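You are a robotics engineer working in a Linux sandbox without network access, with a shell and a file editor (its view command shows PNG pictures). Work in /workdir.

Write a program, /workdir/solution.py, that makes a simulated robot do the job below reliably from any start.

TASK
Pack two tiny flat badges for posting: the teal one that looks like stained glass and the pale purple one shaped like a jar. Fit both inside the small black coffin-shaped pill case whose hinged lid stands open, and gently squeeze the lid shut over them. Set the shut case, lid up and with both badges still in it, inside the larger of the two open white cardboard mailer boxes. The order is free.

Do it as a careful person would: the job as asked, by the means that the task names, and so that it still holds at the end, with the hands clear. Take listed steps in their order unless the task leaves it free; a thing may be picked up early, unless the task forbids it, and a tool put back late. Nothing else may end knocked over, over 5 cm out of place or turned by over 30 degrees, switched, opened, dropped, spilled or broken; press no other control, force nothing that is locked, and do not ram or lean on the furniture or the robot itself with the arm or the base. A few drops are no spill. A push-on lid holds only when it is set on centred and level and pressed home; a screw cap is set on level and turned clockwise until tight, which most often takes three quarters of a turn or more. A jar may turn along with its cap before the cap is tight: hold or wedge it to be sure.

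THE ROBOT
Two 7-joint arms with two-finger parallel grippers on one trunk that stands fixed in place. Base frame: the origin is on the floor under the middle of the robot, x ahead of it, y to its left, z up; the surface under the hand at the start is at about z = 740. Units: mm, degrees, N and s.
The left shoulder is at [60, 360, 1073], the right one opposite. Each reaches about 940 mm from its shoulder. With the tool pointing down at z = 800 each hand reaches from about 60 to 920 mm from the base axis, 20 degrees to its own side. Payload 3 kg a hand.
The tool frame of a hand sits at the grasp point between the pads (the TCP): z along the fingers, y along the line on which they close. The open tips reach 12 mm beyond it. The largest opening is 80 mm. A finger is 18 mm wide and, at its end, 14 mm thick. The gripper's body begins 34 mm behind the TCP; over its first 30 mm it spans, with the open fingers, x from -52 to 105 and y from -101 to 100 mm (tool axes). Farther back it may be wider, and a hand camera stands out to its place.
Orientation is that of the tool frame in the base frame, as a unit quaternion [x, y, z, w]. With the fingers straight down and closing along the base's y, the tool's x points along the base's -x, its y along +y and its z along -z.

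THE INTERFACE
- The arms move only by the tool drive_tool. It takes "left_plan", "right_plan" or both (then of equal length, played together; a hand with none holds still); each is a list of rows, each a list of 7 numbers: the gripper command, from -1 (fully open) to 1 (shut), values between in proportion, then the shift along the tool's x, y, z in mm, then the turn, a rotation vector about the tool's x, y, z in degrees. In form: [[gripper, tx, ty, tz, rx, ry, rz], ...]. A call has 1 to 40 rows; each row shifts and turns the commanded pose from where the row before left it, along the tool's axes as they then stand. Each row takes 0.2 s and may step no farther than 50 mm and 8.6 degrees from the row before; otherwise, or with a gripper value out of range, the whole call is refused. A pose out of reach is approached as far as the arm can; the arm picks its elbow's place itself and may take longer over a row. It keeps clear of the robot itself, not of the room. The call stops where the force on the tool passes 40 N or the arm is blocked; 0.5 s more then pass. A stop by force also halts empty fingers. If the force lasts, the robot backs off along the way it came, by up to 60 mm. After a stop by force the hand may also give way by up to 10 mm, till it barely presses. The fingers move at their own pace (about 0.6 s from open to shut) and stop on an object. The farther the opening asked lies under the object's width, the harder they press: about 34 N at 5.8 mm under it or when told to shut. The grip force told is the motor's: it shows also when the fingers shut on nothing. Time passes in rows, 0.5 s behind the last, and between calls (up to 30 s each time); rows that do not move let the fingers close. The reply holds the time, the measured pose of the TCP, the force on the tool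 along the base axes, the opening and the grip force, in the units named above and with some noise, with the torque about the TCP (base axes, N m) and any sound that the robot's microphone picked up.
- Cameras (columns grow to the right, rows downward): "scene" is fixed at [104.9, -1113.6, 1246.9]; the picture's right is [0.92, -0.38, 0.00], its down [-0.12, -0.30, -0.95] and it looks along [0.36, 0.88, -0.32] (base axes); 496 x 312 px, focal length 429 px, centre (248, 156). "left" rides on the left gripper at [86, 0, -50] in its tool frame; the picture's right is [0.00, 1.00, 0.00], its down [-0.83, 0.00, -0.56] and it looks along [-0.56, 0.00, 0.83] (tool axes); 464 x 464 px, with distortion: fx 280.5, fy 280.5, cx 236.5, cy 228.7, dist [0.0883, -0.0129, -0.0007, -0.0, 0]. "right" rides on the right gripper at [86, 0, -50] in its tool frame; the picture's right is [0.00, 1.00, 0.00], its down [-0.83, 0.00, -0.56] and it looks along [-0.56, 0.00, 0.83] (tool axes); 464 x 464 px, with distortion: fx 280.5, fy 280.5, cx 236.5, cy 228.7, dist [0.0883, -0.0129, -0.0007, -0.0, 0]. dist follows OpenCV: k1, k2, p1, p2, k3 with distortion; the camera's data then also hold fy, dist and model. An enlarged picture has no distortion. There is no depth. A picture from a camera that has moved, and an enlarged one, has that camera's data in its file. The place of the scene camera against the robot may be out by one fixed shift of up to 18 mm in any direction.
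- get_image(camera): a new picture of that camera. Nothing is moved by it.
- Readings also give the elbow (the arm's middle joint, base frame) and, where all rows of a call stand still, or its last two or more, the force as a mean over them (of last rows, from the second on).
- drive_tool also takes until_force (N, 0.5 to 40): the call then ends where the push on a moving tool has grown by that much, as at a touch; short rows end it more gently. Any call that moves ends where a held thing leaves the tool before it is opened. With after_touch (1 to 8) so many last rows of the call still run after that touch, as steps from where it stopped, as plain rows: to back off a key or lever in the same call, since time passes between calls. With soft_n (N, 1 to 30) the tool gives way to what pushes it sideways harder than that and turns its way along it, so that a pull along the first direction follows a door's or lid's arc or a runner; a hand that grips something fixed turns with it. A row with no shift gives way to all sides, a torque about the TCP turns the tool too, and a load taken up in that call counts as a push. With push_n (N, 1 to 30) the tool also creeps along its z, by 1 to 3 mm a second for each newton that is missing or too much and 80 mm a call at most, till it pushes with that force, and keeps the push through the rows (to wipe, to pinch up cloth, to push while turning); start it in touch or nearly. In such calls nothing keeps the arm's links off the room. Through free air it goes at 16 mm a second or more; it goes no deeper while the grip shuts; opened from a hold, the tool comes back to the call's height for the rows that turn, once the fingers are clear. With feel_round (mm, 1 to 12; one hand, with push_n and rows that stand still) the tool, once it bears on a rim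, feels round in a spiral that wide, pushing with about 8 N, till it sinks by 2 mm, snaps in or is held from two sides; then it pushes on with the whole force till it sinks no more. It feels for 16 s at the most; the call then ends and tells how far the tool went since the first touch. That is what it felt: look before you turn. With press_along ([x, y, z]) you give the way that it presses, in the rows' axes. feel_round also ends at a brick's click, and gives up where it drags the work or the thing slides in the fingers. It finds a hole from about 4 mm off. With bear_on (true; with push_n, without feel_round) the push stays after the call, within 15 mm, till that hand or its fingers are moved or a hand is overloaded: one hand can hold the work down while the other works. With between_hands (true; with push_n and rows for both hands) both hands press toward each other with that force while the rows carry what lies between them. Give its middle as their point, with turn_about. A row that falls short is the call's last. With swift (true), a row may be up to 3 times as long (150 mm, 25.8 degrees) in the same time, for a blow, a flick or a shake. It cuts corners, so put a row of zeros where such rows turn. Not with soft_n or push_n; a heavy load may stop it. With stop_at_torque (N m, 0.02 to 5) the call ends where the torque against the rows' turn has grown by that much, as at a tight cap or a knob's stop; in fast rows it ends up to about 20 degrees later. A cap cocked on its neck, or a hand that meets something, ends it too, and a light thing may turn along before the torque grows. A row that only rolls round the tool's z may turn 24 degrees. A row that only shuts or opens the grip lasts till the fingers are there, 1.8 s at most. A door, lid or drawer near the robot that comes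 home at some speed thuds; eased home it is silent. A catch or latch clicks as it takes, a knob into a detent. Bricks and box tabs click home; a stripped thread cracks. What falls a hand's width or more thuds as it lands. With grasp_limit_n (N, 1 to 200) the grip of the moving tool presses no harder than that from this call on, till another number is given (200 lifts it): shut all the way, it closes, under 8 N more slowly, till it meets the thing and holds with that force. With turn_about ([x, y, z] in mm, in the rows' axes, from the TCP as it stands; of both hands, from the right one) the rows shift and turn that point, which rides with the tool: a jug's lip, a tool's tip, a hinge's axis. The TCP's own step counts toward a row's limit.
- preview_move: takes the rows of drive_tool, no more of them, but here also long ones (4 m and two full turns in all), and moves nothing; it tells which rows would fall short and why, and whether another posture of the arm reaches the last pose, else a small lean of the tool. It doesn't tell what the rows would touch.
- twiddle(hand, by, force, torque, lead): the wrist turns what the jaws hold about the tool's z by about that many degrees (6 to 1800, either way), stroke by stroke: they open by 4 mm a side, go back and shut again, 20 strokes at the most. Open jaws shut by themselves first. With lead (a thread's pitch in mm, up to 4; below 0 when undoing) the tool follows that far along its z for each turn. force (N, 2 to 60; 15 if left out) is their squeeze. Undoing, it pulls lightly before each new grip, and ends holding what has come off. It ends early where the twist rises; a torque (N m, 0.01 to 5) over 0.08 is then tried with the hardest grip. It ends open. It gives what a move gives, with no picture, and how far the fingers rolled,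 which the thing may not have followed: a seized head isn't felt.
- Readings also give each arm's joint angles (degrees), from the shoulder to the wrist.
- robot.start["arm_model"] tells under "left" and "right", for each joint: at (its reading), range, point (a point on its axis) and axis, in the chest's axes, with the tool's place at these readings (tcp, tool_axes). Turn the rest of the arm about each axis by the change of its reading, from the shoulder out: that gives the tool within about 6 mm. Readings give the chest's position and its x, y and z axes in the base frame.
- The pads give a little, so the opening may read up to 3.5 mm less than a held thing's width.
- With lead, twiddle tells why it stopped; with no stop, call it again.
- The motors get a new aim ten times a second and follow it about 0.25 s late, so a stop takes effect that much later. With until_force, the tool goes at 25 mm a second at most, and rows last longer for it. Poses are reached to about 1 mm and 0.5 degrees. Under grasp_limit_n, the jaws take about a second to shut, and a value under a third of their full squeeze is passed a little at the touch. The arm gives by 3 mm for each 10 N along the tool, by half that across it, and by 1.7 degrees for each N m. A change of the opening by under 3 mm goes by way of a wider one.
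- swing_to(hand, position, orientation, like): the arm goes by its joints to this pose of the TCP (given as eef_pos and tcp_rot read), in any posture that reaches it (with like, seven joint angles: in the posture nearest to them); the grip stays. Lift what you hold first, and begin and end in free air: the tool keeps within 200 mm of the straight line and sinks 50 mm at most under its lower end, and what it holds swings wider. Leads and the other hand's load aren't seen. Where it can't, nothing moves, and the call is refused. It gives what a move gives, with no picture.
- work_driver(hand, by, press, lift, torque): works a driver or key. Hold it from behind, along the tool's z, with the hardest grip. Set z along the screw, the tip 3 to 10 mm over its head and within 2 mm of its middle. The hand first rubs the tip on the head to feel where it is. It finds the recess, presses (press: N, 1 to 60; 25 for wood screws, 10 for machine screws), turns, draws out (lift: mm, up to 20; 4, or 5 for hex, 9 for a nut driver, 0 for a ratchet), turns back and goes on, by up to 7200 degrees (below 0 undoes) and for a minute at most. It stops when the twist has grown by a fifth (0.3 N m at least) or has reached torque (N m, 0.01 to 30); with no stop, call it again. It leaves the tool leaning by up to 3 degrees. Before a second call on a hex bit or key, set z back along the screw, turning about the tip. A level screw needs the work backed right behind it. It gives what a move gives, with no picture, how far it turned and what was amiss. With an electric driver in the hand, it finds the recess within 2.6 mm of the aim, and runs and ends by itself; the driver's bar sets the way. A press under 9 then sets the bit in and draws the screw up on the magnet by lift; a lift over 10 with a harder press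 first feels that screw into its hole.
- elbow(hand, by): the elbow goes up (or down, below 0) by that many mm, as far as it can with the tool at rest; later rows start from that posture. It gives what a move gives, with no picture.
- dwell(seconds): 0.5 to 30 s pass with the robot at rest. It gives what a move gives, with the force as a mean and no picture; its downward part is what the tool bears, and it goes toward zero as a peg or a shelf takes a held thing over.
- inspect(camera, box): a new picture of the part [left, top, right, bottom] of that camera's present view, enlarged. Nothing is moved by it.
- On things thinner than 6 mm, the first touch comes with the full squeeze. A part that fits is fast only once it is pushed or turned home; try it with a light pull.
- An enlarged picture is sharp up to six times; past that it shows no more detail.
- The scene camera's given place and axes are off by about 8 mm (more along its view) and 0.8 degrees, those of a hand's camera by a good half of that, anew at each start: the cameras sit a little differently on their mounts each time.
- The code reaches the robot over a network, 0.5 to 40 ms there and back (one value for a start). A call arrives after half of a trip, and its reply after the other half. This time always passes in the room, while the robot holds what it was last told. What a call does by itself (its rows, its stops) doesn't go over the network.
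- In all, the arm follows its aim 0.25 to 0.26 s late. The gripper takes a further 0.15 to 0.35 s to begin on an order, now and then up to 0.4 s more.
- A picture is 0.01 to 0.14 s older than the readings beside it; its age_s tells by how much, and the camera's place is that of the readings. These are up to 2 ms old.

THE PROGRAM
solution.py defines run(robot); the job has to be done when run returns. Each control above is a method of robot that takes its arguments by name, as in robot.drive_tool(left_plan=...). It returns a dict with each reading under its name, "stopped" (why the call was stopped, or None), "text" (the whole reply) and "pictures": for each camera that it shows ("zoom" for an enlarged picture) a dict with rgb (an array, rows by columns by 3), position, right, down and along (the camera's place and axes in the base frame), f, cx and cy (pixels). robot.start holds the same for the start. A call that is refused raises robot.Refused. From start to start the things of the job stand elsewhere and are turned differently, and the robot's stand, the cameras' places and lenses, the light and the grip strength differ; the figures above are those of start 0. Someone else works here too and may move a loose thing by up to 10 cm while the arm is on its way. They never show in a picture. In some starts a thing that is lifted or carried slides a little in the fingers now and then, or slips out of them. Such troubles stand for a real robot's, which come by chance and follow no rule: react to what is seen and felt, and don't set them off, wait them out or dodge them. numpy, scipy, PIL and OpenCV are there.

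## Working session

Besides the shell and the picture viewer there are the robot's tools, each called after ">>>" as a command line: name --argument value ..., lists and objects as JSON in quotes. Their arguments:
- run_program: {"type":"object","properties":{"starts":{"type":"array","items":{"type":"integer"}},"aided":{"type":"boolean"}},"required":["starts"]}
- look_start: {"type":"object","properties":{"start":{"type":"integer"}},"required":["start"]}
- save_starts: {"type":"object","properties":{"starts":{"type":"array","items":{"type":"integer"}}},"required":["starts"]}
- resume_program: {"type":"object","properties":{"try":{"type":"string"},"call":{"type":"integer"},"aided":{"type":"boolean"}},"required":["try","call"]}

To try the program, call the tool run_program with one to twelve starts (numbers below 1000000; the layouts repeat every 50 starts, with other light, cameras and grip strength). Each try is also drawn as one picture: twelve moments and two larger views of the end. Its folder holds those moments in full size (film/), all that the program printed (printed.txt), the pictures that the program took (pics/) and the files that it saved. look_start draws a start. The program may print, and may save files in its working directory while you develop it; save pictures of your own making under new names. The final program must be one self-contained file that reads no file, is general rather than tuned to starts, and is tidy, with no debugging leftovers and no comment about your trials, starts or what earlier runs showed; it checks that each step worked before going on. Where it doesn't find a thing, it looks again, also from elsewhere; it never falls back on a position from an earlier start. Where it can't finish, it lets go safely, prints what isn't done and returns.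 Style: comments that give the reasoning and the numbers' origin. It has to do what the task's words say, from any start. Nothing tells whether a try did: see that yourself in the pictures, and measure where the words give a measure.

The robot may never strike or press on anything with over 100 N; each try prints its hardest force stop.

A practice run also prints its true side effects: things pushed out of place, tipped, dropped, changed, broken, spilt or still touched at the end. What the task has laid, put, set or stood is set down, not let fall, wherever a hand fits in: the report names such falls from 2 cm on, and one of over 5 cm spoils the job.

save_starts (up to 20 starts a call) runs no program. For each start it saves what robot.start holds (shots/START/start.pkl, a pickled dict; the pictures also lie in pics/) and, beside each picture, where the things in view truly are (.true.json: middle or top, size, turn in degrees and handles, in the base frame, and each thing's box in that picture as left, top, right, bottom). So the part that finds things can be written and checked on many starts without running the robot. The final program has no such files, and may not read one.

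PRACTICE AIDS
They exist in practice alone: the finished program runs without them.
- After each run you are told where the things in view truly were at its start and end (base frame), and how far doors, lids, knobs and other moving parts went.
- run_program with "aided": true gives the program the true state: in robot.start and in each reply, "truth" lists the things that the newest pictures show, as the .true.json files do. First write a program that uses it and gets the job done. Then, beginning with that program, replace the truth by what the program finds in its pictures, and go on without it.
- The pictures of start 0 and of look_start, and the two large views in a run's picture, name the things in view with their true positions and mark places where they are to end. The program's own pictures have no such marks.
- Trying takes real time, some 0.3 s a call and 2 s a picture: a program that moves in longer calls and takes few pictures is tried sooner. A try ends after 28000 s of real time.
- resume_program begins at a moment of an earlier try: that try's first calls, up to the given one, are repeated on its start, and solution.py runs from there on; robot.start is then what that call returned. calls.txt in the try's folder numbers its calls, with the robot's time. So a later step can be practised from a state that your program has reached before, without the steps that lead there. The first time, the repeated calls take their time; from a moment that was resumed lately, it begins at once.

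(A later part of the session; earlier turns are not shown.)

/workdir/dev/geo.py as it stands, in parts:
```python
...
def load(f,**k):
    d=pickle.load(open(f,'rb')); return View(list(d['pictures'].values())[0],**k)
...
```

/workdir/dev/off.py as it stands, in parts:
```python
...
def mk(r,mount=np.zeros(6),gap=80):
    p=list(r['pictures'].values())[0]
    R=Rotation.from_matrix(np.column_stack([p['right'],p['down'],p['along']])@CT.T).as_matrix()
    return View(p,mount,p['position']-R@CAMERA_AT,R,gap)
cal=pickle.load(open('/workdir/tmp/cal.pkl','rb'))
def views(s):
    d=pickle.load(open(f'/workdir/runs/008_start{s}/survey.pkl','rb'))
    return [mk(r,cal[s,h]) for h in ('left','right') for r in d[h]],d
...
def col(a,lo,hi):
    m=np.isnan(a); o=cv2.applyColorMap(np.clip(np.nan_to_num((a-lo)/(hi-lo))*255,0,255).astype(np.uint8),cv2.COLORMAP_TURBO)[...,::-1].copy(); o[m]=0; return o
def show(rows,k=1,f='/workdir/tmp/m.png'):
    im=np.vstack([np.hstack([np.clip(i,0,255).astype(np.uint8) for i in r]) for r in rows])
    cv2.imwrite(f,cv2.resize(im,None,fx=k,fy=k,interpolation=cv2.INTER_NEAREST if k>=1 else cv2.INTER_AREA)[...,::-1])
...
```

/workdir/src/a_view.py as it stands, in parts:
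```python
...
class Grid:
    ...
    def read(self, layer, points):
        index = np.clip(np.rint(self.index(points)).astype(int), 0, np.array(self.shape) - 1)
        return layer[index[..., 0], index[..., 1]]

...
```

```bash
cd /workdir && cat solution.py dev/off.py dev/t1.py dev/t2.py
```

```text
import numpy as np, pickle, time
from scipy.spatial.transform import Rotation as Rot
def pose(r,h): return np.array(r[h+'_eef_pos'],float), Rot.from_quat(r[h+'_tcp_rot']).as_matrix()
def down(yaw=0,pitch=0):
    # yaw 0: tool x = -base x ; pitch>0 turns the camera toward straight down
    R=Rot.from_euler('z',yaw,degrees=True).as_matrix()@np.diag([-1.,1,-1])
    return R@Rot.from_euler('y',pitch,degrees=True).as_matrix()
def rows(p,R,p1,R1,g,step=45,ang=8):
    w=Rot.from_matrix(R.T@R1).as_rotvec()
    n=int(max(1,np.ceil(np.linalg.norm(p1-p)/step),np.ceil(np.degrees(np.linalg.norm(w))/ang)))
    out=[]
    for i in range(n):
        Ri=R@Rot.from_rotvec(w*i/n).as_matrix()
        out.append([g]+list(map(float,Ri.T@(p1-p)/n))+list(map(float,np.degrees(w)/n)))
    return out
class B:
    def __init__(s,robot): s.r=robot; s.last=robot.start; s.n=0
    def go(s,h,p1,R1,g=-1,step=45,**k):
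        p,R=pose(s.last,h)
        t=time.time()
        r=s.r.drive_tool(**{h+'_plan':rows(p,R,np.array(p1,float),R1,g,step)},**k)
        s.last=r
        p,R=pose(r,h)
        print('go',h,np.round(p1,1),'->',p,'ang',np.round(np.degrees(Rot.from_matrix(R.T@R1).magnitude()),2),r['stopped'],r[h+'_ft_force'],r[h+'_finger_gap'],r[h+'_joint angles'],r['time_s'],list(r.get('pictures',{})),round(time.time()-t,1))
        return r
    def pic(s,c,name,box=None):
        t=time.time()
        r=s.r.get_image(camera=c) if box is None else s.r.inspect(camera=c,box=box)
        pickle.dump(r,open(name+'.pkl','wb'))
        print('pic',name,list(r['pictures']),[p['rgb'].shape for p in r['pictures'].values()],round(time.time()-t,1),r.get('time_s'))
        return r
def T(r,name):
    t=r['truth']
    if isinstance(t,dict): t=t['things']
    for e in t:
        if e['name']==name: return e
def look_R(c,target,upv=(0,0,1)):
    # tool rotation whose camera at c looks at target
    a=np.array(target,float)-c; a/=np.linalg.norm(a)
    u=np.array(upv,float)
    right=np.cross(a,u); right/=np.linalg.norm(right); dn=np.cross(a,right)
    Ct=np.array([[0,1,0],[-.8265,0,-.5629],[-.5629,0,.8265]]).T
    return np.array([right,dn,a]).T@Ct.T
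def proj(p,X):
    X=np.atleast_2d(X)-p['position']
    x=X@p['right']/(X@p['along']); y=X@p['down']/(X@p['along'])
    if 'dist' in p:
        k1,k2,p1,p2,k3=p['dist']; r=x*x+y*y; f=1+k1*r+k2*r*r+k3*r**3
        x,y=x*f+2*p1*x*y+p2*(r+2*x*x),y*f+p1*(r+2*y*y)+2*p2*x*y
    return np.c_[p['f']*x+p['cx'],p.get('fy',p['f'])*y+p['cy']]
def zoom(b,c,name,X,rad):
    r=b.pic(c,name); p=r['pictures'][c]
    u,v=proj(p,X)[0]; h=rad*p['f']/((np.array(X)-p['position'])@p['along'])
    return b.pic(c,name+'z',[int(max(0,u-h)),int(max(0,v-h)),int(min(464,u+h)),int(min(464,v+h))])
def run(robot):
    b=B(robot); out={'start':robot.start,'left':[],'right':[],'box':[]}
    def cam_at(h,c,yaw,pitch,key=None):
        R=down(yaw,pitch)
        b.go(h,np.array(c)-R@np.array([86,0,-50.]),R); b.last=robot.dwell(seconds=0.5)
        out[key or h].append(robot.get_image(camera=h))
    b.go('right',[420,-480,1080],down(0))
    for x,y,yaw,pitch in ((400,230,-30,34),(420,110,0,25),(400,-10,-35,22),(500,30,25,15),(520,130,0,25),(520,230,-50,15),(610,200,-20,20),(610,90,0,22),(570,0,30,10)):
        cam_at('left',[x,y,1090],yaw,pitch)
    b.go('left',[420,480,1080],down(0))
    for x,y,yaw,pitch in ((400,-430,30,34),(420,-300,0,25),(400,-170,35,22),(400,-40,50,15),(520,-100,0,25),(520,-230,-35,15),(540,-370,10,20),(640,-280,20,22),(640,-140,0,15)):
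        cam_at('right',[x,y,1090],yaw,pitch)
    t=[T(r,'large white mailer box') for r in out['right']]; t=[e for e in t if e][0]; c=t.get('top') or t['centre']
    for yaw,pitch in ((48,10),(48-90,10),(48+90,0)):
        R=down(yaw,pitch); a=R@np.array([-.5629,0,.8265])
        cam_at('right',np.array([c[0],c[1],829])-a*215,yaw,pitch,'box')
        out['box'].append(robot.inspect(camera='right',box=[86,79,386,379]))
    pickle.dump(out,open('survey.pkl','wb'))
import sys,pickle,time,glob,os,warnings
warnings.simplefilter('ignore')
exec(''.join(open(f).read() for f in sorted(glob.glob('/workdir/src/*.py'))))
np.set_printoptions(suppress=True,precision=2,linewidth=200)
CT=np.array([[0,1,0],[-.8265,0,-.5629],[-.5629,0,.8265]]).T
STARTS=(0,2,4,9,12,13,16,17,21,29,34,39)
def mk(r,mount=np.zeros(6),gap=80):
    p=list(r['pictures'].values())[0]
    R=Rotation.from_matrix(np.column_stack([p['right'],p['down'],p['along']])@CT.T).as_matrix()
    return View(p,mount,p['position']-R@CAMERA_AT,R,gap)
cal=pickle.load(open('/workdir/tmp/cal.pkl','rb'))
def views(s):
    d=pickle.load(open(f'/workdir/runs/008_start{s}/survey.pkl','rb'))
    return [mk(r,cal[s,h]) for h in ('left','right') for r in d[h]],d
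def tr(d,name):
    for r in d['left']+d['right']:
        for e in r['truth']:
            if e['name']==name: return e
def col(a,lo,hi):
    m=np.isnan(a); o=cv2.applyColorMap(np.clip(np.nan_to_num((a-lo)/(hi-lo))*255,0,255).astype(np.uint8),cv2.COLORMAP_TURBO)[...,::-1].copy(); o[m]=0; return o
def show(rows,k=1,f='/workdir/tmp/m.png'):
    im=np.vstack([np.hstack([np.clip(i,0,255).astype(np.uint8) for i in r]) for r in rows])
    cv2.imwrite(f,cv2.resize(im,None,fx=k,fy=k,interpolation=cv2.INTER_NEAREST if k>=1 else cv2.INTER_AREA)[...,::-1])
def draw(v,parts,common=False,im=None,c=(255,255,0)):
    im=v.rgb.copy() if im is None else im
    mix,n=outline_of(v,parts,common)
    for u in v.project(mix@np.vstack(parts)):
        if 0<=u[0]<im.shape[1]-1 and 0<=u[1]<im.shape[0]-1: im[int(round(u[1])),int(round(u[0]))]=c
    return im
exec(open('/workdir/dev/off.py').read())
R=[]
for s in STARTS:
    V,d=views(s); t=time.time()
    if s in (0,39): print(calibrate([mk(r) for r in d['right']]),cal[s,'right'],calibrate([mk(r) for r in d['left']]),cal[s,'left'])
    m=HeightMap(V); print(s,time.time()-t)
    pickle.dump(m.__dict__,open(f'tmp/map{s}.pkl','wb'))
    im=col(m.top,735,880); im[m.bare]=90; R.append(im)
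show([R[i:i+3] for i in range(0,12,3)],.95)
v=V[3]; show([[np.where(v.clear[...,None],v.rgb,v.rgb//2+[100,0,0])]],1,'tmp/m1.png')
exec(open('/workdir/dev/off.py').read())
R=[]
for s in STARTS:
    V,d=views(s); t=time.time()
    c=find_case(V,(LID_OPEN,)); t1=time.time()-t; T=tr(d,'hinged pill case')
    m=HeightMap.__new__(HeightMap); m.__dict__.update(pickle.load(open(f'tmp/map{s}.pkl','rb')))
    t=time.time(); b=find_box(V,m); t2=time.time()-t; TB=tr(d,'large white mailer box')
    cv=nearest_views(V,np.r_[c[:2],755],4)
    print(s,'case',c,np.r_[turn('z',-c[2])[:2,:2]@(c[:2]-T['centre'][:2]),wrapped(c[2]-T['yaw'])],round(fit_case(cv,c)[1],2),round(t1,1),'box',b, None if b is None else (b[:2]-TB['top'][:2],round(fit_box(nearest_views(V,np.r_[b[:2],828],4),b)[1],2)),round(t2,1))
    pickle.dump((c,b),open(f'tmp/found{s}.pkl','wb'))
```

View /workdir/start0/pics/000_scene.png

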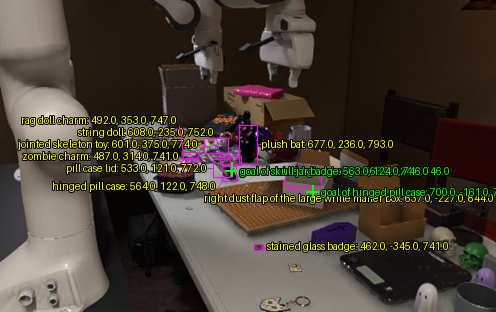

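```bash
cd /workdir && cat tab.py && python tab.py | head -60; ls runs/008_start0 runs/008_start0/pics | head -50; cat runs/007_start1/calls.txt | head -80
```

```text
import json,sys,pickle,glob,os
import numpy as np
ids=sorted(int(os.path.basename(p)) for p in glob.glob('shots/*'))
names={}
for s in ids:
    T={}
    for c in ('scene','left','right'):
        for t in json.load(open(f'shots/{s}/pics/000_{c}.true.json'))['things']:
            e=T.setdefault(t['name'],dict(t,cams=''))
            if 'box' in t: e['cams']+=c[0]
            names[t['name']]=names.get(t['name'],0)+1
    d=pickle.load(open(f'shots/{s}/start.pkl','rb'))
    def f(n):
        t=T.get(n)
        if not t: return '-'.ljust(30)
        return f"{[int(v) for v in t.get('centre',t.get('top'))]} {t.get('yaw',t.get('now'))} {t['cams']}".ljust(30)
    print(s,f('stained glass badge'),f('skull jar badge'),f('hinged pill case'),f('large white mailer box'),f('pill case lid'),d['pictures']['scene']['position'],d['left_eef_pos'],d['right_eef_pos'])
print(names)
0 [462, -345, 741] -150.0 sr     -                              [564, 122, 748] 1.0 slr        [700, -161, 762] -132.0        [533, 121, 772] 115.0 slr      [  104.9 -1113.6  1246.9] [545.9, 277.2, 1043.6] [574.9, -216.6, 1104.2]
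1 [395, -326, 741] -151.0 s      [357, -74, 741] 102.0 s        [541, 58, 748] 5.0 sl          [700, -211, 762] -132.0 slr    [510, 55, 772] 115.0 sl        [  90.   612.2 1258.4] [596.4, 194.7, 1058.2] [599.7, -261.5, 1067.0]
2 [413, -262, 741] 93.0 sr       [439, -206, 741] -8.0 sr       [636, 86, 748] 180.0 slr       [750, -211, 762] -132.0        [667, 87, 772] 115.0 slr       [  76.6 -805.2 1069.8] [500.7, 164.1, 1046.5] [477.2, -274.1, 1018.7]
3 [530, -320, 741] -175.0 sr     [432, -6, 741] -11.0 s         [628, 120, 748] -58.0 sl       [750, -160, 762] -132.0 slr    [611, 146, 772] 115.0 sl       [ 313.8 -767.2 1213.6] [539.8, 264.8, 1066.7] [608.9, -286.6, 1026.5]
4 [317, -95, 741] 165.0 s        -                              [511, 116, 748] 8.0 slr        [700, -161, 762] -132.0 slr    [481, 111, 772] 115.0 slr      [1225.6  138.7 1280.9] [536.4, 230.6, 1079.4] [535.3, -176.0, 1053.9]
5 [324, -185, 741] -104.0 s      [398, -30, 741] -137.0 r       [517, 89, 748] -41.0 slr       [700, -161, 762] -132.0        [493, 109, 772] 115.0 s        [1272.1   94.8 1171.3] [646.5, 230.9, 1019.0] [493.8, -228.8, 1068.0]
6 [341, 12, 741] -106.0 s        [392, -49, 741] 22.0 sr        [554, 178, 748] -94.0 slr      [700, -111, 762] -132.0        [555, 209, 772] 115.0 slr      [ 101.9 -745.6 1076.3] [518.9, 311.6, 1028.5] [479.2, -75.9, 1045.7]
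7 -                              [635, 52, 741] -173.0 l        [718, 64, 748] 69.0 sl         [800, -211, 762] -132.0 slr    [708, 35, 772] 115.0 sl        [ 217.7 1018.8 1191.2] [623.2, 167.2, 1112.5] [606.6, -298.1, 1014.8]
8 [489, -360, 741] 33.0 s        -                              [653, 181, 748] 39.0 slr       [800, -111, 762] -132.0        [629, 161, 772] 115.0 sl       [ 297.6 -824.8 1258. ] [625.0, 271.7, 1035.8] [617.9, -168.3, 1061.8]
9 -                              [516, 102, 741] 90.0 sl        [570, 124, 748] -90.0 sl       [750, -111, 762] -132.0 slr    [570, 155, 772] 115.0 sl       [1166.5  501.5 1227.2] [461.4, 303.0, 1078.7] [627.3, -227.1, 1009.4]
10 [436, -124, 741] -120.0 r      [448, -177, 741] -102.0 sr     [602, 43, 748] -132.0 slr      [750, -210, 762] -132.0        [622, 67, 772] 115.0 sl        [ 255.5  706.3 1193.6] [635.2, 195.2, 1079.5] [530.3, -326.3, 1106.5]
11 -                              -                              [610, 83, 748] -11.0 sl        [700, -211, 762] -132.0 slr    [579, 88, 772] 115.0 sl        [1415.3  480.5 1303.6] [509.8, 136.8, 1082.3] [597.1, -312.5, 1014.6]
12 [529, -361, 741] 5.0 sr        [593, 71, 741] -41.0 l         [724, 143, 748] -139.0 sl      [800, -161, 762] -132.0        [747, 165, 772] 115.0 sl       [ 405.2 -864.2 1175.2] [477.7, 223.7, 1051.3] [640.5, -225.1, 1058.5]
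13 [553, -365, 741] 38.0 r        [485, -127, 741] -107.0 r      [746, 106, 748] -13.0 slr      [800, -161, 762] -132.0        [715, 112, 772] 115.0 slr      [ 968.2  612.9 1099.8] [524.7, 197.9, 1087.3] [574.1, -239.9, 1054.6]
14 [455, -169, 741] -118.0 s      [610, 18, 741] -80.0 slr       [689, 85, 748] 136.0 slr       [800, -211, 762] -132.0        [712, 64, 772] 115.0 slr       [1195.7  413.  1254.4] [530.7, 172.0, 1028.9] [607.9, -201.3, 1057.7]
15 [526, -369, 741] 151.0 r       -                              [661, 122, 748] 130.0 sl       [800, -160, 762] -132.0        [682, 99, 772] 115.0 sl        [1387.4   55.1 1198.2] [622.4, 276.1, 1007.8] [557.3, -288.5, 1090.9]
16 [447, -323, 741] 121.0 s       -                              [556, 71, 748] 93.0 sl         [750, -161, 762] -132.0        [558, 40, 772] 115.0 sl        [1305.5 -188.5 1154.1] [652.0, 206.0, 1029.1] [576.3, -296.0, 1089.4]
17 [522, -323, 741] 175.0 r       [427, -144, 741] -166.0 r      [720, 150, 748] 0.0 slr        [800, -161, 762] -132.0 slr    [689, 149, 772] 115.0 slr      [ 906.7  715.2 1060.7] [470.2, 247.3, 1105.0] [537.5, -213.5, 1023.2]
18 [411, -243, 741] -53.0 s       -                              [589, 94, 748] -3.0 sl         [750, -161, 762] -132.0        [558, 95, 772] 115.0 sl        [1198.8 -449.3 1189.6] [650.7, 193.4, 1058.4] [538.1, -277.5, 1074.0]
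19 [365, -333, 741] -154.0 s      [336, -129, 741] -55.0 s       [608, 137, 748] -158.0 sl      [700, -161, 762] -132.0 slr    [637, 149, 772] 115.0 sl       [ 304.4 -865.2 1185.1] [536.9, 197.8, 1034.8] [565.5, -225.4, 1012.3]
20 [472, -408, 741] 55.0 sr       [454, -123, 741] 74.0 sr       [630, 86, 748] 11.0 sl         -                              [600, 79, 772] 115.0 sl        [1068.9  384.7 1230.4] [501.2, 129.5, 1019.1] [519.8, -320.2, 1035.0]
21 [389, -111, 741] 75.0 sr       [383, -67, 741] -168.0 r       [545, 153, 748] -19.0 slr      [750, -111, 762] -132.0        [515, 162, 772] 115.0 slr      [1103.5 -506.1 1218.8] [534.3, 346.3, 1060.8] [501.1, -170.4, 1085.9]
22 [437, -8, 741] -162.0 s        [436, -157, 741] 50.0 s        [567, 90, 748] -111.0 sl       [750, -161, 762] -132.0        [578, 120, 772] 115.0 sl       [ 246.2 -791.1 1147.2] [495.4, 262.0, 1038.3] [615.3, -255.6, 1088.6]
23 -                              -                              [637, 132, 748] 80.0 sl        [800, -161, 762] -132.0 slr    [632, 101, 772] 115.0 sl       [1204.4  592.5 1133.4] [578.2, 320.5, 1080.4] [587.2, -192.6, 1027.6]
24 [381, -220, 741] 122.0 s       [545, 75, 741] -85.0 l         [607, 124, 748] 76.0 sl        [750, -161, 762] -132.0        [600, 93, 772] 115.0 sl        [ 184.5 -760.7 1258.7] [530.8, 268.6, 1038.2] [547.7, -209.2, 1018.0]
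25 [465, -393, 741] -132.0 r      -                              [607, 129, 748] 129.0 slr      [700, -161, 762] -132.0 slr    [627, 105, 772] 115.0 slr      [ 235.5  957.1 1405.8] [649.2, 228.0, 1109.2] [518.4, -193.3, 1014.3]
26 [381, -193, 741] -141.0 s      [543, 117, 741] 2.0 l          [637, 112, 748] -176.0 slr     [750, -161, 762] -132.0 sr     [668, 115, 772] 115.0 sl       [ 213.  -807.  1111.7] [566.4, 320.2, 1072.9] [609.5, -190.1, 1017.5]
27 [448, -360, 741] -70.0 s       -                              [607, 193, 748] -55.0 sl       [700, -111, 762] -132.0        [589, 218, 772] 115.0 sl       [1188.  -501.4 1161.2] [442.2, 278.7, 1027.4] [619.5, -245.8, 1111.5]
28 [416, -202, 741] -20.0 sr      [432, -116, 741] 9.0 sr        [566, 131, 748] -166.0 sl      [750, -160, 762] -132.0        [596, 140, 772] 115.0 sl       [  28.3 -684.4 1202.2] [575.6, 215.1, 1065.1] [504.0, -210.8, 1019.6]
29 [343, -90, 741] -10.0 s        [511, 99, 741] -120.0 l        [612, 113, 748] -103.0 sl      [700, -161, 762] -132.0 slr    [618, 144, 772] 115.0 sl       [  38.7 -739.3 1195.4] [492.1, 232.8, 1004.3] [604.8, -216.6, 1022.0]
30 [362, -33, 741] -19.0 sl       [392, -112, 741] -38.0 s       [606, 107, 748] -125.0 slr     [700, -161, 762] -132.0 slr    [623, 133, 772] 115.0 sl       [  41.2 -718.2 1219. ] [471.8, 232.7, 1110.8] [528.3, -222.3, 1023.8]
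31 [403, -271, 741] -125.0 s      [572, 133, 741] -122.0 slr     [691, 169, 748] -11.0 slr      [750, -111, 762] -132.0 sr     [660, 174, 772] 115.0 slr      [1257.4 -292.9 1257.1] [610.1, 327.3, 1060.1] [607.1, -128.5, 1049.0]
32 [410, -121, 741] -30.0 s       [407, -180, 741] 150.0 s       [553, 74, 748] 161.0 sl        [750, -211, 762] -132.0        [583, 65, 772] 115.0 sl        [ 357.  -861.2 1154.1] [624.0, 301.7, 1029.1] [584.4, -245.2, 1064.4]
33 [536, -321, 741] 19.0 sr       -                              [656, 173, 748] -40.0 slr      [800, -111, 762] -132.0        [631, 192, 772] 115.0 sl       [1345.9   81.4 1258.5] [459.7, 246.4, 1082.3] [564.9, -184.6, 1084.0]
34 [516, -400, 741] -59.0 sr      [448, -141, 741] -106.0 s      [655, 47, 748] -6.0 slr        [750, -211, 762] -132.0        [624, 50, 772] 115.0 sl        [  19.6 -673.3 1154.9] [572.8, 206.0, 1009.2] [596.0, -302.4, 1073.2]
35 [477, -280, 741] -124.0 sr     [497, -25, 741] 90.0 sr        [671, 107, 748] -32.0 slr      [800, -161, 762] -132.0        [644, 123, 772] 115.0 slr      [ 151.1 -745.6 1118.8] [551.6, 280.4, 1004.2] [495.5, -187.3, 1108.0]
36 [508, 116, 741] 169.0 slr      [437, -83, 741] -179.0 r       [675, 152, 748] -12.0 slr      [750, -111, 762] -132.0        [644, 158, 772] 115.0 slr      [1214.5 -410.5 1148. ] [573.1, 381.6, 1082.2] [498.1, -162.4, 1071.6]
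37 [423, -341, 741] -18.0 sr      [451, -186, 741] -121.0 r      [557, 48, 748] -96.0 slr       [750, -211, 794] -132.0 slr    [559, 79, 772] 115.0 slr       [1217.2 -415.6 1250.3] [584.5, 159.1, 1101.0] [480.5, -209.4, 1035.4]
38 [416, -120, 741] -115.0 s      [567, 88, 741] 170.0 lr        [631, 147, 748] -104.0 slr     [800, -161, 762] -132.0        [638, 178, 772] 115.0 sl       [ 145.3 -773.9 1095.3] [476.3, 313.0, 1072.1] [578.2, -176.1, 1106.8]
39 [542, -456, 741] 88.0 r        [562, 28, 741] -153.0 slr      [657, 68, 748] 106.0 slr       [800, -211, 762] -132.0        [667, 39, 772] 115.0 slr       [ 152.8  568.6 1225. ] [655.6, 243.8, 1098.8] [509.0, -225.4, 1060.8]
{'stained glass badge': 108, 'hinged pill case': 120, 'pill case lid': 120, 'large white mailer box': 159, 'right dust flap of the large white mailer box': 114, 'plush bat': 57, 'sealed tube of pins': 63, 'skeleton leg': 99, 'jointed skeleton toy': 36, 'skeleton arm': 54, 'string doll': 45, 'pen button': 66, 'zombie charm': 30, 'skull charm': 48, 'rag doll charm': 21, 'skull jar badge': 87, 'lid of the large white mailer box': 87, 'left dust flap of the large white mailer box': 39, 'tuck of the brown mailer box': 33, 'tuck of the large white mailer box': 81, 'heart box lid': 30, 'bookmark': 54, 'spider pen': 45, 'key ring': 21, 'feather page marker': 93, 'small coffin box lid': 18, 'right dust flap of the brown mailer box': 18, 'small coffin box': 18, 'lid of the brown mailer box': 15, 'gridded measuring board': 27, 'melting skull figurine': 9, 'rose skull figurine': 3, 'wrapped planner': 18, 'ghost vase': 3, 'postage stamp badge': 6, 'web heart keychain': 9, 'coffin box lid': 27, 'sticky note pack': 18, 'heart box': 6, 'steel rod': 6, 'ghost earrings on card': 6, 'coffin box': 3}
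runs/008_start0:
calls.txt
film
film.png
pics
printed.txt
solution.py
survey.pkl

runs/008_start0/pics:
000_left.json
000_left.png
000_right.json
000_right.png
000_scene.json
000_scene.png
004_left.json
004_left.png
008_left.json
008_left.png
011_left.json
011_left.png
015_left.json
015_left.png
018_left.json
018_left.png
022_left.json
022_left.png
025_left.json
025_left.png
029_left.json
029_left.png
032_left.json
032_left.png
037_right.json
037_right.png
041_right.json
041_right.png
044_right.json
044_right.png
048_right.json
048_right.png
051_right.json
051_right.png
055_right.json
055_right.png
058_right.json
058_right.png
062_right.json
062_right.png
1 3.3 s drive_tool
2 3.3 s get_image
3 4.7 s drive_tool
4 5.8 s drive_tool
5 7.3 s drive_tool
6 7.3 s get_image
7 7.3 s get_image
8 8.7 s drive_tool
9 9.8 s drive_tool
10 11.0 s drive_tool
11 12.4 s drive_tool
12 12.4 s get_image
13 13.7 s drive_tool
14 16.2 s dwell
15 18.1 s drive_tool
16 19.1 s drive_tool
17 20.0 s drive_tool
18 20.9 s drive_tool
19 22.1 s drive_tool
20 22.1 s get_image
21 23.7 s drive_tool
22 26.2 s dwell
23 27.6 s drive_tool
24 29.2 s drive_tool
25 30.8 s drive_tool
26 31.9 s drive_tool
27 33.3 s drive_tool
28 34.7 s drive_tool
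29 36.1 s drive_tool
30 37.4 s drive_tool
31 37.4 s get_image
32 39.3 s drive_tool
33 41.8 s dwell
34 42.7 s drive_tool
35 42.7 s get_image
36 42.7 s inspect
```

```bash
cd /workdir && cat > dev/t10.py <<'E'
exec(open('/workdir/dev/off.py').read())
R=[]
for s in (0,13,9,39):
    m=pickle.load(open(f'tmp/map{s}.pkl','rb'))
    im=col(m['top'],735,880); im[m['bare']]=90; R.append(im[::-1,::-1])
show([R[i:i+2] for i in range(0,4,2)],1.3)
V,d=views(13)
show([[V[i].rgb for i in (4,6,7)],[mk(r,cal[13,'right']).rgb for r in d['box'][0::2]]],0.9,'tmp/m1.png')
E
python dev/t10.py
```

```text
(no output)
```

View /workdir/tmp/m.png

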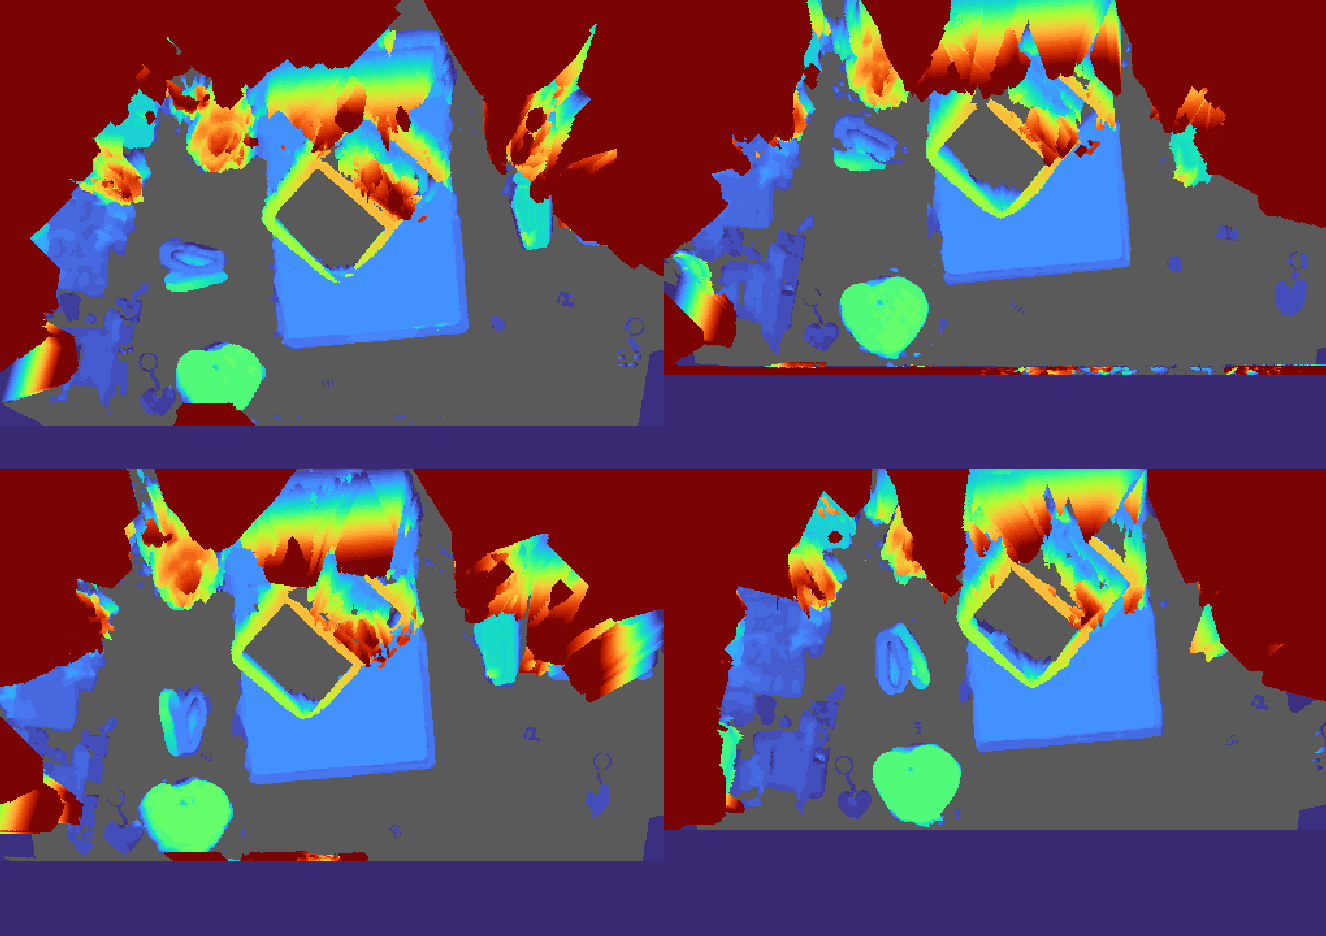

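View /workdir/tmp/m1.png

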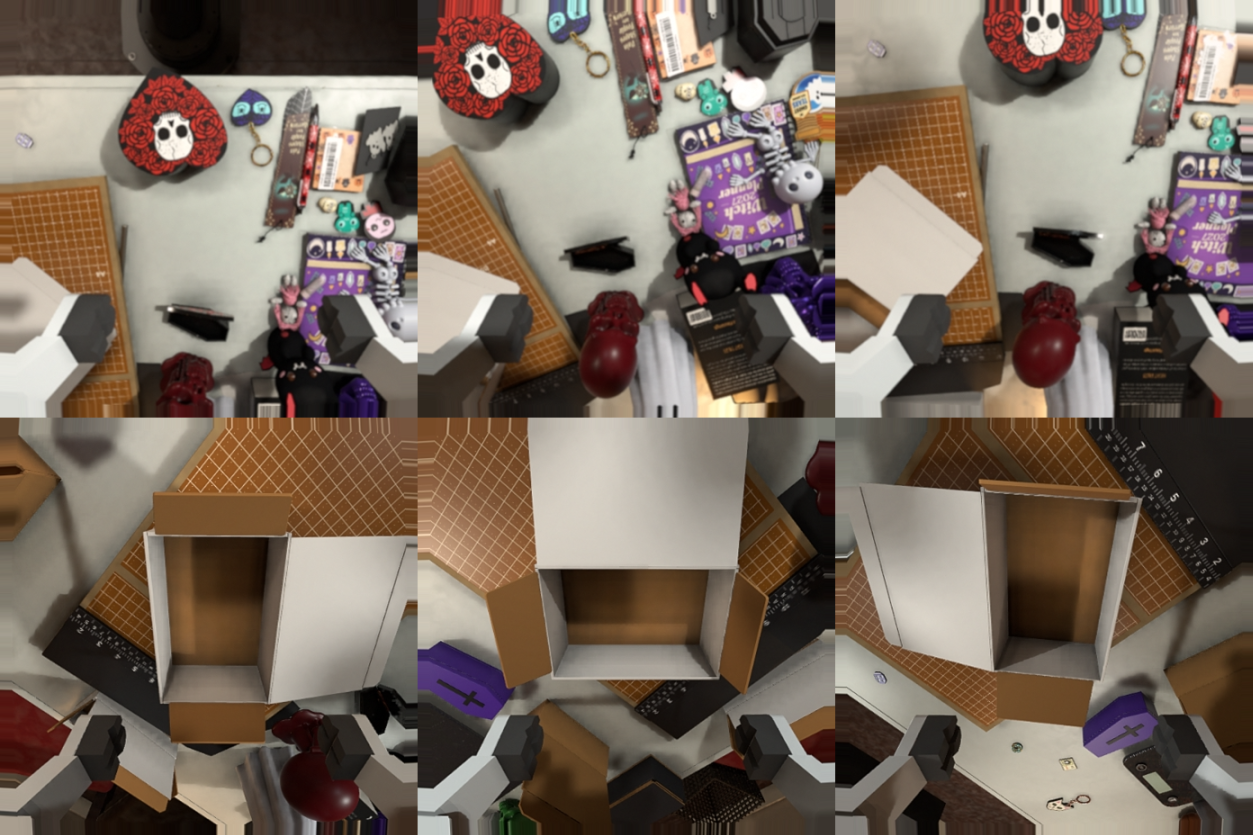

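```bash
cd /workdir && python - <<'E'
import pickle,json,glob,collections
d=pickle.load(open('shots/3/start.pkl','rb'))
print([k for k in d]); print(d['arm_model']['right'] if not isinstance(d['arm_model']['right'],dict) else {k:v for k,v in d['arm_model']['right'].items()})
c=collections.Counter()
for f in glob.glob('shots/*/pics/000_*.true.json'):
    for t in json.load(open(f))['things']:
        if 'large white mailer' in t['name'] and 'now' in t: c[t['name'],t['now']]+=1
print(c)
E
cat runs/007_start1/solution.py | sed -n '48,140p'; tail -30 runs/007_start1/printed.txt | cut -c1-260
```

```text
['stopped', 'text', 'time_s', 'left_eef_pos', 'left_tcp_rot', 'left_ft_force', 'left_torque', 'left_finger_gap', 'left_grasp_force', 'left_joint angles', 'left_elbow', 'right_eef_pos', 'right_tcp_rot', 'right_ft_force', 'right_torque', 'right_finger_gap', 'right_grasp_force', 'right_joint angles', 'right_elbow', 'chest position', 'chest axes', 'pictures', 'arm_model']
{'at': [5.38, 3.74, 2.27, 120.75, -0.18, 55.52, 7.75], 'range': [[-164.0, 164.0], [-99.0, 99.0], [-164.0, 164.0], [6.0, 174.0], [-164.0, 164.0], [-33.0, 179.0], [-209.0, 119.0]], 'point': [[60.0, -360.0, 0.0], [60.0, -360.0, 0.0], [80.5, -358.1, 315.3], [162.1, -347.1, 310.0], [522.1, -298.4, 160.6], [522.1, -298.4, 160.6], [609.2, -286.5, 53.6]], 'axis': [[0.0, 0.0, 1.0], [-0.0938, 0.9956, 0.0], [0.0649, 0.0061, 0.9979], [-0.1331, 0.9911, 0.0026], [0.8168, 0.1112, -0.5661], [-0.1349, 0.9909, 0.0], [0.0, 0.0, -1.0]], 'slides': [False, False, False, False, False, False, False], 'tcp': [609.2, -286.5, -46.4], 'tool_axes': [[-1.0, 0.0, 0.0], [0.0, 1.0, 0.0], [0.0, 0.0, -1.0]]}
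Counter({('right dust flap of the large white mailer box', 125.0): 114, ('lid of the large white mailer box', 192.4): 87, ('tuck of the large white mailer box', 86.0): 81, ('left dust flap of the large white mailer box', 96.0): 39})
        k1,k2,p1,p2,k3=p['dist']; r=x*x+y*y; f=1+k1*r+k2*r*r+k3*r**3
        x,y=x*f+2*p1*x*y+p2*(r+2*x*x),y*f+p1*(r+2*y*y)+2*p2*x*y
    return np.c_[p['f']*x+p['cx'],p.get('fy',p['f'])*y+p['cy']]
def zoom(b,c,name,X,rad):
    r=b.pic(c,name); p=r['pictures'][c]
    u,v=proj(p,X)[0]; h=rad*p['f']/((np.array(X)-p['position'])@p['along'])
    return b.pic(c,name+'z',[int(max(0,u-h)),int(max(0,v-h)),int(min(464,u+h)),int(min(464,v+h))])
def run(robot):
    b=B(robot); h='left'
    def st(tag=''):
        r=b.last; c=T(r,'hinged pill case'); l=T(r,'pill case lid')
        print('   ',tag,'lid',l and l['now'],'case',c and (c['centre'],c['yaw'],c['tilt']),'gap',r[h+'_finger_gap'],r[h+'_grasp_force'],r[h+'_ft_force'],[s for s in r['text'].split('\n') if not s.startswith(('left','right','chest','time'))])
    def G(w): return 1-w/40
    def raw(rows,**k):
        b.last=r=robot.drive_tool(**{h+'_plan':rows},**k); st()
    t=T(robot.start,'hinged pill case'); c=np.array(t['centre'])
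    b.go(h,[c[0],c[1],900],down(t['yaw']+90+4.6)); r=b.pic(h,'a'); t=T(r,'hinged pill case')
    def spot(t,x,y,z):
        a=np.radians(t['yaw']-7); return np.array([t['centre'][0]+x*np.cos(a)-y*np.sin(a),t['centre'][1]+x*np.sin(a)+y*np.cos(a),z])
    yaw=t['yaw']-7+5
    a=np.radians(yaw); n=np.array([np.cos(a),np.sin(a),0]); Z=np.array([0,0,1.])
    F=spot(t,19.9,15,740)   # front wall, on the table
    def tool(phi,w,out,z):
        # inner edge of the front finger's tip at 'out' before the wall, z above the table
        ph=np.radians(phi); u=-n*np.cos(ph)+Z*np.sin(ph); up=n*np.sin(ph)+Z*np.cos(ph)
        R=np.array([np.cross(u,-up),u,-up]).T
        return F+n*out+Z*z+u*w/2+up*12.3,R
    p,R=tool(25,80,2,8)
    b.go(h,p+Z*70,R); b.go(h,p+Z*25,R,step=15); b.go(h,p,R,step=5); st(); b.pic(h,'b'); b.pic('scene','s')
    for w in (72,65,58,52):
        p,R=tool(25,w,0,8); b.go(h,p,R,G(w),step=2,grasp_limit_n=12); st(w)
    b.pic(h,'c')
    p,R=tool(25,75,1,8); b.go(h,p,R,G(75),step=3); st('reopen'); b.last=robot.dwell(seconds=2); st()
    for w in (65,58,52,48,45):
        p,R=tool(25,w,0,8); b.go(h,p,R,G(w),step=2); st(w)
    b.pic(h,'d')
    p,R=tool(25,75,1,8); b.go(h,p,R,G(75),step=3); st('reopen'); b.last=robot.dwell(seconds=2); st()
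    for w in (65,58,52,48,44,40,36,32):
        p,R=tool(25,w,0,8); b.go(h,p,R,G(w),step=2); st(w)
    b.pic(h,'e')
    p,R=tool(25,75,1,8); b.go(h,p,R,G(75),step=3); st('reopen'); b.last=robot.dwell(seconds=2); st()
    b.go(h,p+Z*70,R); zoom(b,h,'f',c,60); st()
go left [546.2  71.5 768.7] -> [545.6  71.7 768.2] ang 0.41 None [0.6, -0.2, 0.5] 45.1 [49.0, 44.7, -24.0, 102.0, 33.1, 63.8, 99.2] 22.1 [] 1.1
    45 lid 6.0 case ([540.0, 57.0, 748.0], 5.0, 0) gap 45.1 0.0 [0.6, -0.2, 0.5] []
pic d ['left'] [(464, 464, 3)] 0.9 None
go left [533.7  70.8 775. ] -> [534.4  71.3 774. ] ang 0.21 None [-0.6, 0.9, 0.6] 75.0 [51.2, 42.8, -25.3, 104.9, 33.7, 63.0, 98.6] 23.7 [] 1.2
    reopen lid 6.0 case ([539.0, 56.0, 748.0], 5.0, 0) gap 75.0 0.0 [-0.6, 0.9, 0.6] []
     lid 6.0 case ([539.0, 56.0, 748.0], 5.0, 0) gap 75.0 0.0 [0.3, -0.7, 0.3] []
go left [537.2  71.  772.9] -> [536.5  70.6 773.1] ang 0.24 None [0.0, 1.5, 0.4] 67.2 [50.9, 43.3, -25.2, 104.2, 33.6, 63.3, 98.7] 27.6 [] 1.3
    65 lid 6.0 case ([539.0, 56.0, 748.0], 5.0, 0) gap 67.2 0.0 [0.0, 1.5, 0.4] []
go left [540.4  71.2 771.4] -> [540.8  71.  771.3] ang 0.31 None [-0.5, 0.1, 0.2] 58.2 [50.5, 44.0, -25.1, 103.3, 33.8, 63.5, 98.9] 29.2 [] 1.2
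    58 lid 6.0 case ([539.0, 56.0, 748.0], 5.0, 0) gap 58.2 0.1 [-0.5, 0.1, 0.2] []
go left [543.1  71.3 770.1] -> [543.1  71.1 770.2] ang 0.17 None [-0.7, -0.2, 0.2] 57.0 [50.2, 44.4, -25.0, 102.7, 33.6, 63.8, 98.6] 30.8 [] 2.1
    52 lid 6.0 case ([539.0, 56.0, 748.0], 5.0, 0) gap 57.0 0.0 [-0.7, -0.2, 0.2] []
go left [544.9  71.4 769.3] -> [544.3  71.6 769.3] ang 0.16 None [0.7, -0.1, 0.3] 49.2 [50.1, 44.6, -25.0, 102.5, 33.6, 63.8, 98.6] 31.9 [] 0.9
    48 lid 6.0 case ([539.0, 56.0, 748.0], 5.0, 0) gap 49.2 0.0 [0.7, -0.1, 0.3] []
go left [546.7  71.5 768.4] -> [547.1  71.4 769.3] ang 0.32 None [-0.5, 0.6, -0.1] 43.4 [49.5, 44.9, -24.8, 101.9, 33.9, 64.1, 98.4] 33.3 [] 1.0
    44 lid 6.0 case ([539.0, 56.0, 748.0], 5.0, 0) gap 43.4 0.1 [-0.5, 0.6, -0.1] []
go left [548.5  71.6 767.6] -> [548.1  71.9 767.3] ang 0.32 None [0.2, 0.2, -0.4] 39.7 [49.4, 45.2, -24.7, 101.6, 34.0, 64.0, 98.3] 34.7 [] 1.1
    40 lid 6.0 case ([539.0, 56.0, 748.0], 5.0, 0) gap 39.7 0.1 [0.2, 0.2, -0.4] []
go left [550.3  71.7 766.8] -> [550.8  71.4 766.7] ang 0.3 None [1.1, 0.4, 0.1] 35.6 [49.5, 45.7, -24.9, 100.9, 33.5, 64.2, 98.9] 36.1 [] 1.7
    36 lid 0.0 case ([539.0, 56.0, 748.0], 5.0, 0) gap 35.6 0.1 [1.1, 0.4, 0.1] ['heard: click']
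go left [552.1  71.8 765.9] -> [552.   71.9 766.1] ang 0.43 None [0.7, -0.1, 2.8] 32.0 [49.0, 46.0, -24.7, 100.3, 33.7, 64.9, 98.6] 37.4 [] 1.2
    32 lid -0.0 case ([541.0, 57.0, 748.0], 5.0, 0) gap 32.0 0.0 [0.7, -0.1, 2.8] []
pic e ['left'] [(464, 464, 3)] 0.9 None
go left [533.7  70.8 775. ] -> [533.3  71.5 774.3] ang 0.43 None [0.4, 0.9, 0.8] 75.2 [50.8, 42.6, -24.9, 105.2, 33.5, 62.7, 98.4] 39.3 [] 1.6
    reopen lid -0.0 case ([540.0, 57.0, 748.0], 5.0, 0) gap 75.2 0.2 [0.4, 0.9, 0.8] []
     lid -0.0 case ([540.0, 57.0, 748.0], 5.0, 0) gap 75.2 0.0 [0.8, -0.2, 0.2] []
go left [533.7  70.8 845. ] -> [535.8  70.7 844.3] ang 0.35 None [1.0, 0.5, 0.2] 79.9 [52.3, 34.7, -27.3, 106.6, 29.5, 68.1, 101.9] 42.7 [] 1.4
pic f ['left'] [(464, 464, 3)] 0.9 None
pic fz ['zoom'] [(464, 464, 3)] 1.0 None
     lid -0.0 case ([540.0, 57.0, 748.0], 5.0, 0) gap 79.9 0.1 [1.0, 0.5, 0.2] []
```

```bash
cd /workdir && grep -h '^go' runs/00[4-7]*/printed.txt | grep -v ' None ' | cut -c1-240 | head -12; sed -n '52,120p' runs/006_start0/solution.py | cut -c1-220; grep -h -i -E "stop|short|heard" runs/00[2-7]*/printed.txt | grep -v '^go' | cut -c1-260 | head
```

```text
    r=b.pic(c,name); p=r['pictures'][c]
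    u,v=proj(p,X)[0]; h=rad*p['f']/((np.array(X)-p['position'])@p['along'])
    return b.pic(c,name+'z',[int(max(0,u-h)),int(max(0,v-h)),int(min(464,u+h)),int(min(464,v+h))])
def run(robot):
    b=B(robot)
    def settle(h):
        b.last=r=robot.dwell(seconds=0.5); print('   dwell',r[h+'_eef_pos'],r[h+'_tcp_rot'],r[h+'_ft_force'],r[h+'_finger_gap'],r[h+'_grasp_force'])
    def G(w): return 1-w/40
    def exact(h,p,R,g,**k):
        b.go(h,p,R,g,**k); settle(h); b.go(h,p,R,g); settle(h)
    def raw(h,rows,**k):
        b.last=r=robot.drive_tool(**{h+'_plan':rows},**k); print('raw',k,r['text'].replace('\n',' | ')); return r
    h='right'
    t=T(robot.start,'stained glass badge'); c=np.array(t['centre']); yaw=(t['yaw']+90)%180-90
    R=down(yaw)
    exact(h,[c[0],c[1],900],R,G(40))
    exact(h,[c[0],c[1],830],R,G(40))
    r=zoom(b,h,'a',c,30); t=T(r,'stained glass badge'); print(t)
    c=np.array(t['centre']); yaw=(t['yaw']+90)%180-90; R=down(yaw)
    exact(h,[c[0],c[1],760],R,G(40))
    raw(h,[[G(40),0,0,1,0,0,0]]*12,until_force=2); settle(h); settle(h)
    raw(h,[[1,0,0,0,0,0,0]],grasp_limit_n=10); settle(h)
    zoom(b,h,'b',c,30)
    p,_=pose(b.last,h)
    b.go(h,p+[0,0,30],R,1,step=10); settle(h)
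    r=zoom(b,h,'c',c+[0,0,30],30); print(T(r,'stained glass badge'))
    b.go(h,p+[0,0,150],R,1); settle(h)
    b.go('left',[450,400,1050],down(0))
    t=T(b.last,'hinged pill case') or T(robot.start,'hinged pill case')
    def spot(t,x,y,z):
        a=np.radians(t['yaw']-7); return np.array([t['centre'][0]+x*np.cos(a)-y*np.sin(a),t['centre'][1]+x*np.sin(a)+y*np.cos(a),z])
    b.go(h,spot(t,0,6,900),down(t['yaw']-7),1)
    r=b.pic(h,'d'); t=T(r,'hinged pill case'); print(t)
    exact(h,spot(t,0,6,830),down(t['yaw']-7),1)
    r=zoom(b,h,'e',t['centre'],60); t=T(r,'hinged pill case'); print(t,T(r,'stained glass badge'))
    R=down(t['yaw']-7)
    exact(h,spot(t,-0.5,6,775),R,1)
    raw(h,[[1,0,0,2,0,0,0]]*15,until_force=2); settle(h)
    raw(h,[[G(23),0,0,0,0,0,0]]); settle(h)
    b.go(h,spot(t,-0.5,6,830),R,G(23),step=10); settle(h)
    r=zoom(b,h,'f',t['centre'],60); t=T(r,'hinged pill case'); print(t,T(r,'stained glass badge'))
    # lid
    R=down(t['yaw']-7+11.6)
    H=spot(t,-20.2-1.6,1.9+8,755.8); a=np.radians(t['yaw']-7+11.6); n=np.array([np.cos(a),np.sin(a),0]); Z=np.array([0,0,1.])
    def tip(th,r=28):
        th=np.radians(th); return H+r*(np.cos(th)*n+np.sin(th)*Z)+5*(-np.sin(th)*n+np.cos(th)*Z)-8*n+Z*11
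    b.go(h,H-42*n+Z*70,R,1); b.go(h,H-42*n+Z*39,R,1,step=10)
    for th in (110,90,70,50,30,15):
        b.go(h,tip(th),R,1,step=3); r=b.pic(h,'g%d'%th); print(th,T(r,'pill case lid')['now'],T(r,'hinged pill case'))
    raw(h,[[1,0,0,1,0,0,0]]*15,until_force=3); settle(h); r=b.pic(h,'h'); print(T(r,'pill case lid')['now'])
    raw(h,[[1,0,0,.5,0,0,0]]*10,until_force=5); settle(h); r=b.pic(h,'h'); print(T(r,'pill case lid')['now'])
    b.go(h,spot(t,-0.5,6,830),R,-1,step=10); settle(h)
    r=zoom(b,h,'i',t['centre'],60); print(T(r,'hinged pill case'),T(r,'pill case lid'))
dict_keys(['stopped', 'text', 'taken', 'truth', 'pictures'])
raw {'until_force': 2} time_s: 14.2 | left_eef_pos: [545.9, 277.3, 1043.6] | left_tcp_rot: [0.0, 1.0, 0.0, 0.0] | left_ft_force: [0.5, 1.0, -0.3] | left_torque: [0.02, 0.01, 0.0] | left_finger_gap: 80.0 | left_grasp_force: 0.0 | left_joint angles: [5.4, -7.6, 
raw {'until_force': 2} time_s: 40.1 | left_eef_pos: [448.8, 400.2, 1051.6] | left_tcp_rot: [0.0, 1.0, 0.0, 0.0] | left_ft_force: [0.1, -0.3, 0.8] | left_torque: [0.0, -0.02, 0.0] | left_finger_gap: 80.0 | left_grasp_force: 0.1 | left_joint angles: [-1.1, -26.4
    36 lid 0.0 case ([539.0, 56.0, 748.0], 5.0, 0) gap 35.6 0.1 [1.1, 0.4, 0.1] ['heard: click']
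```

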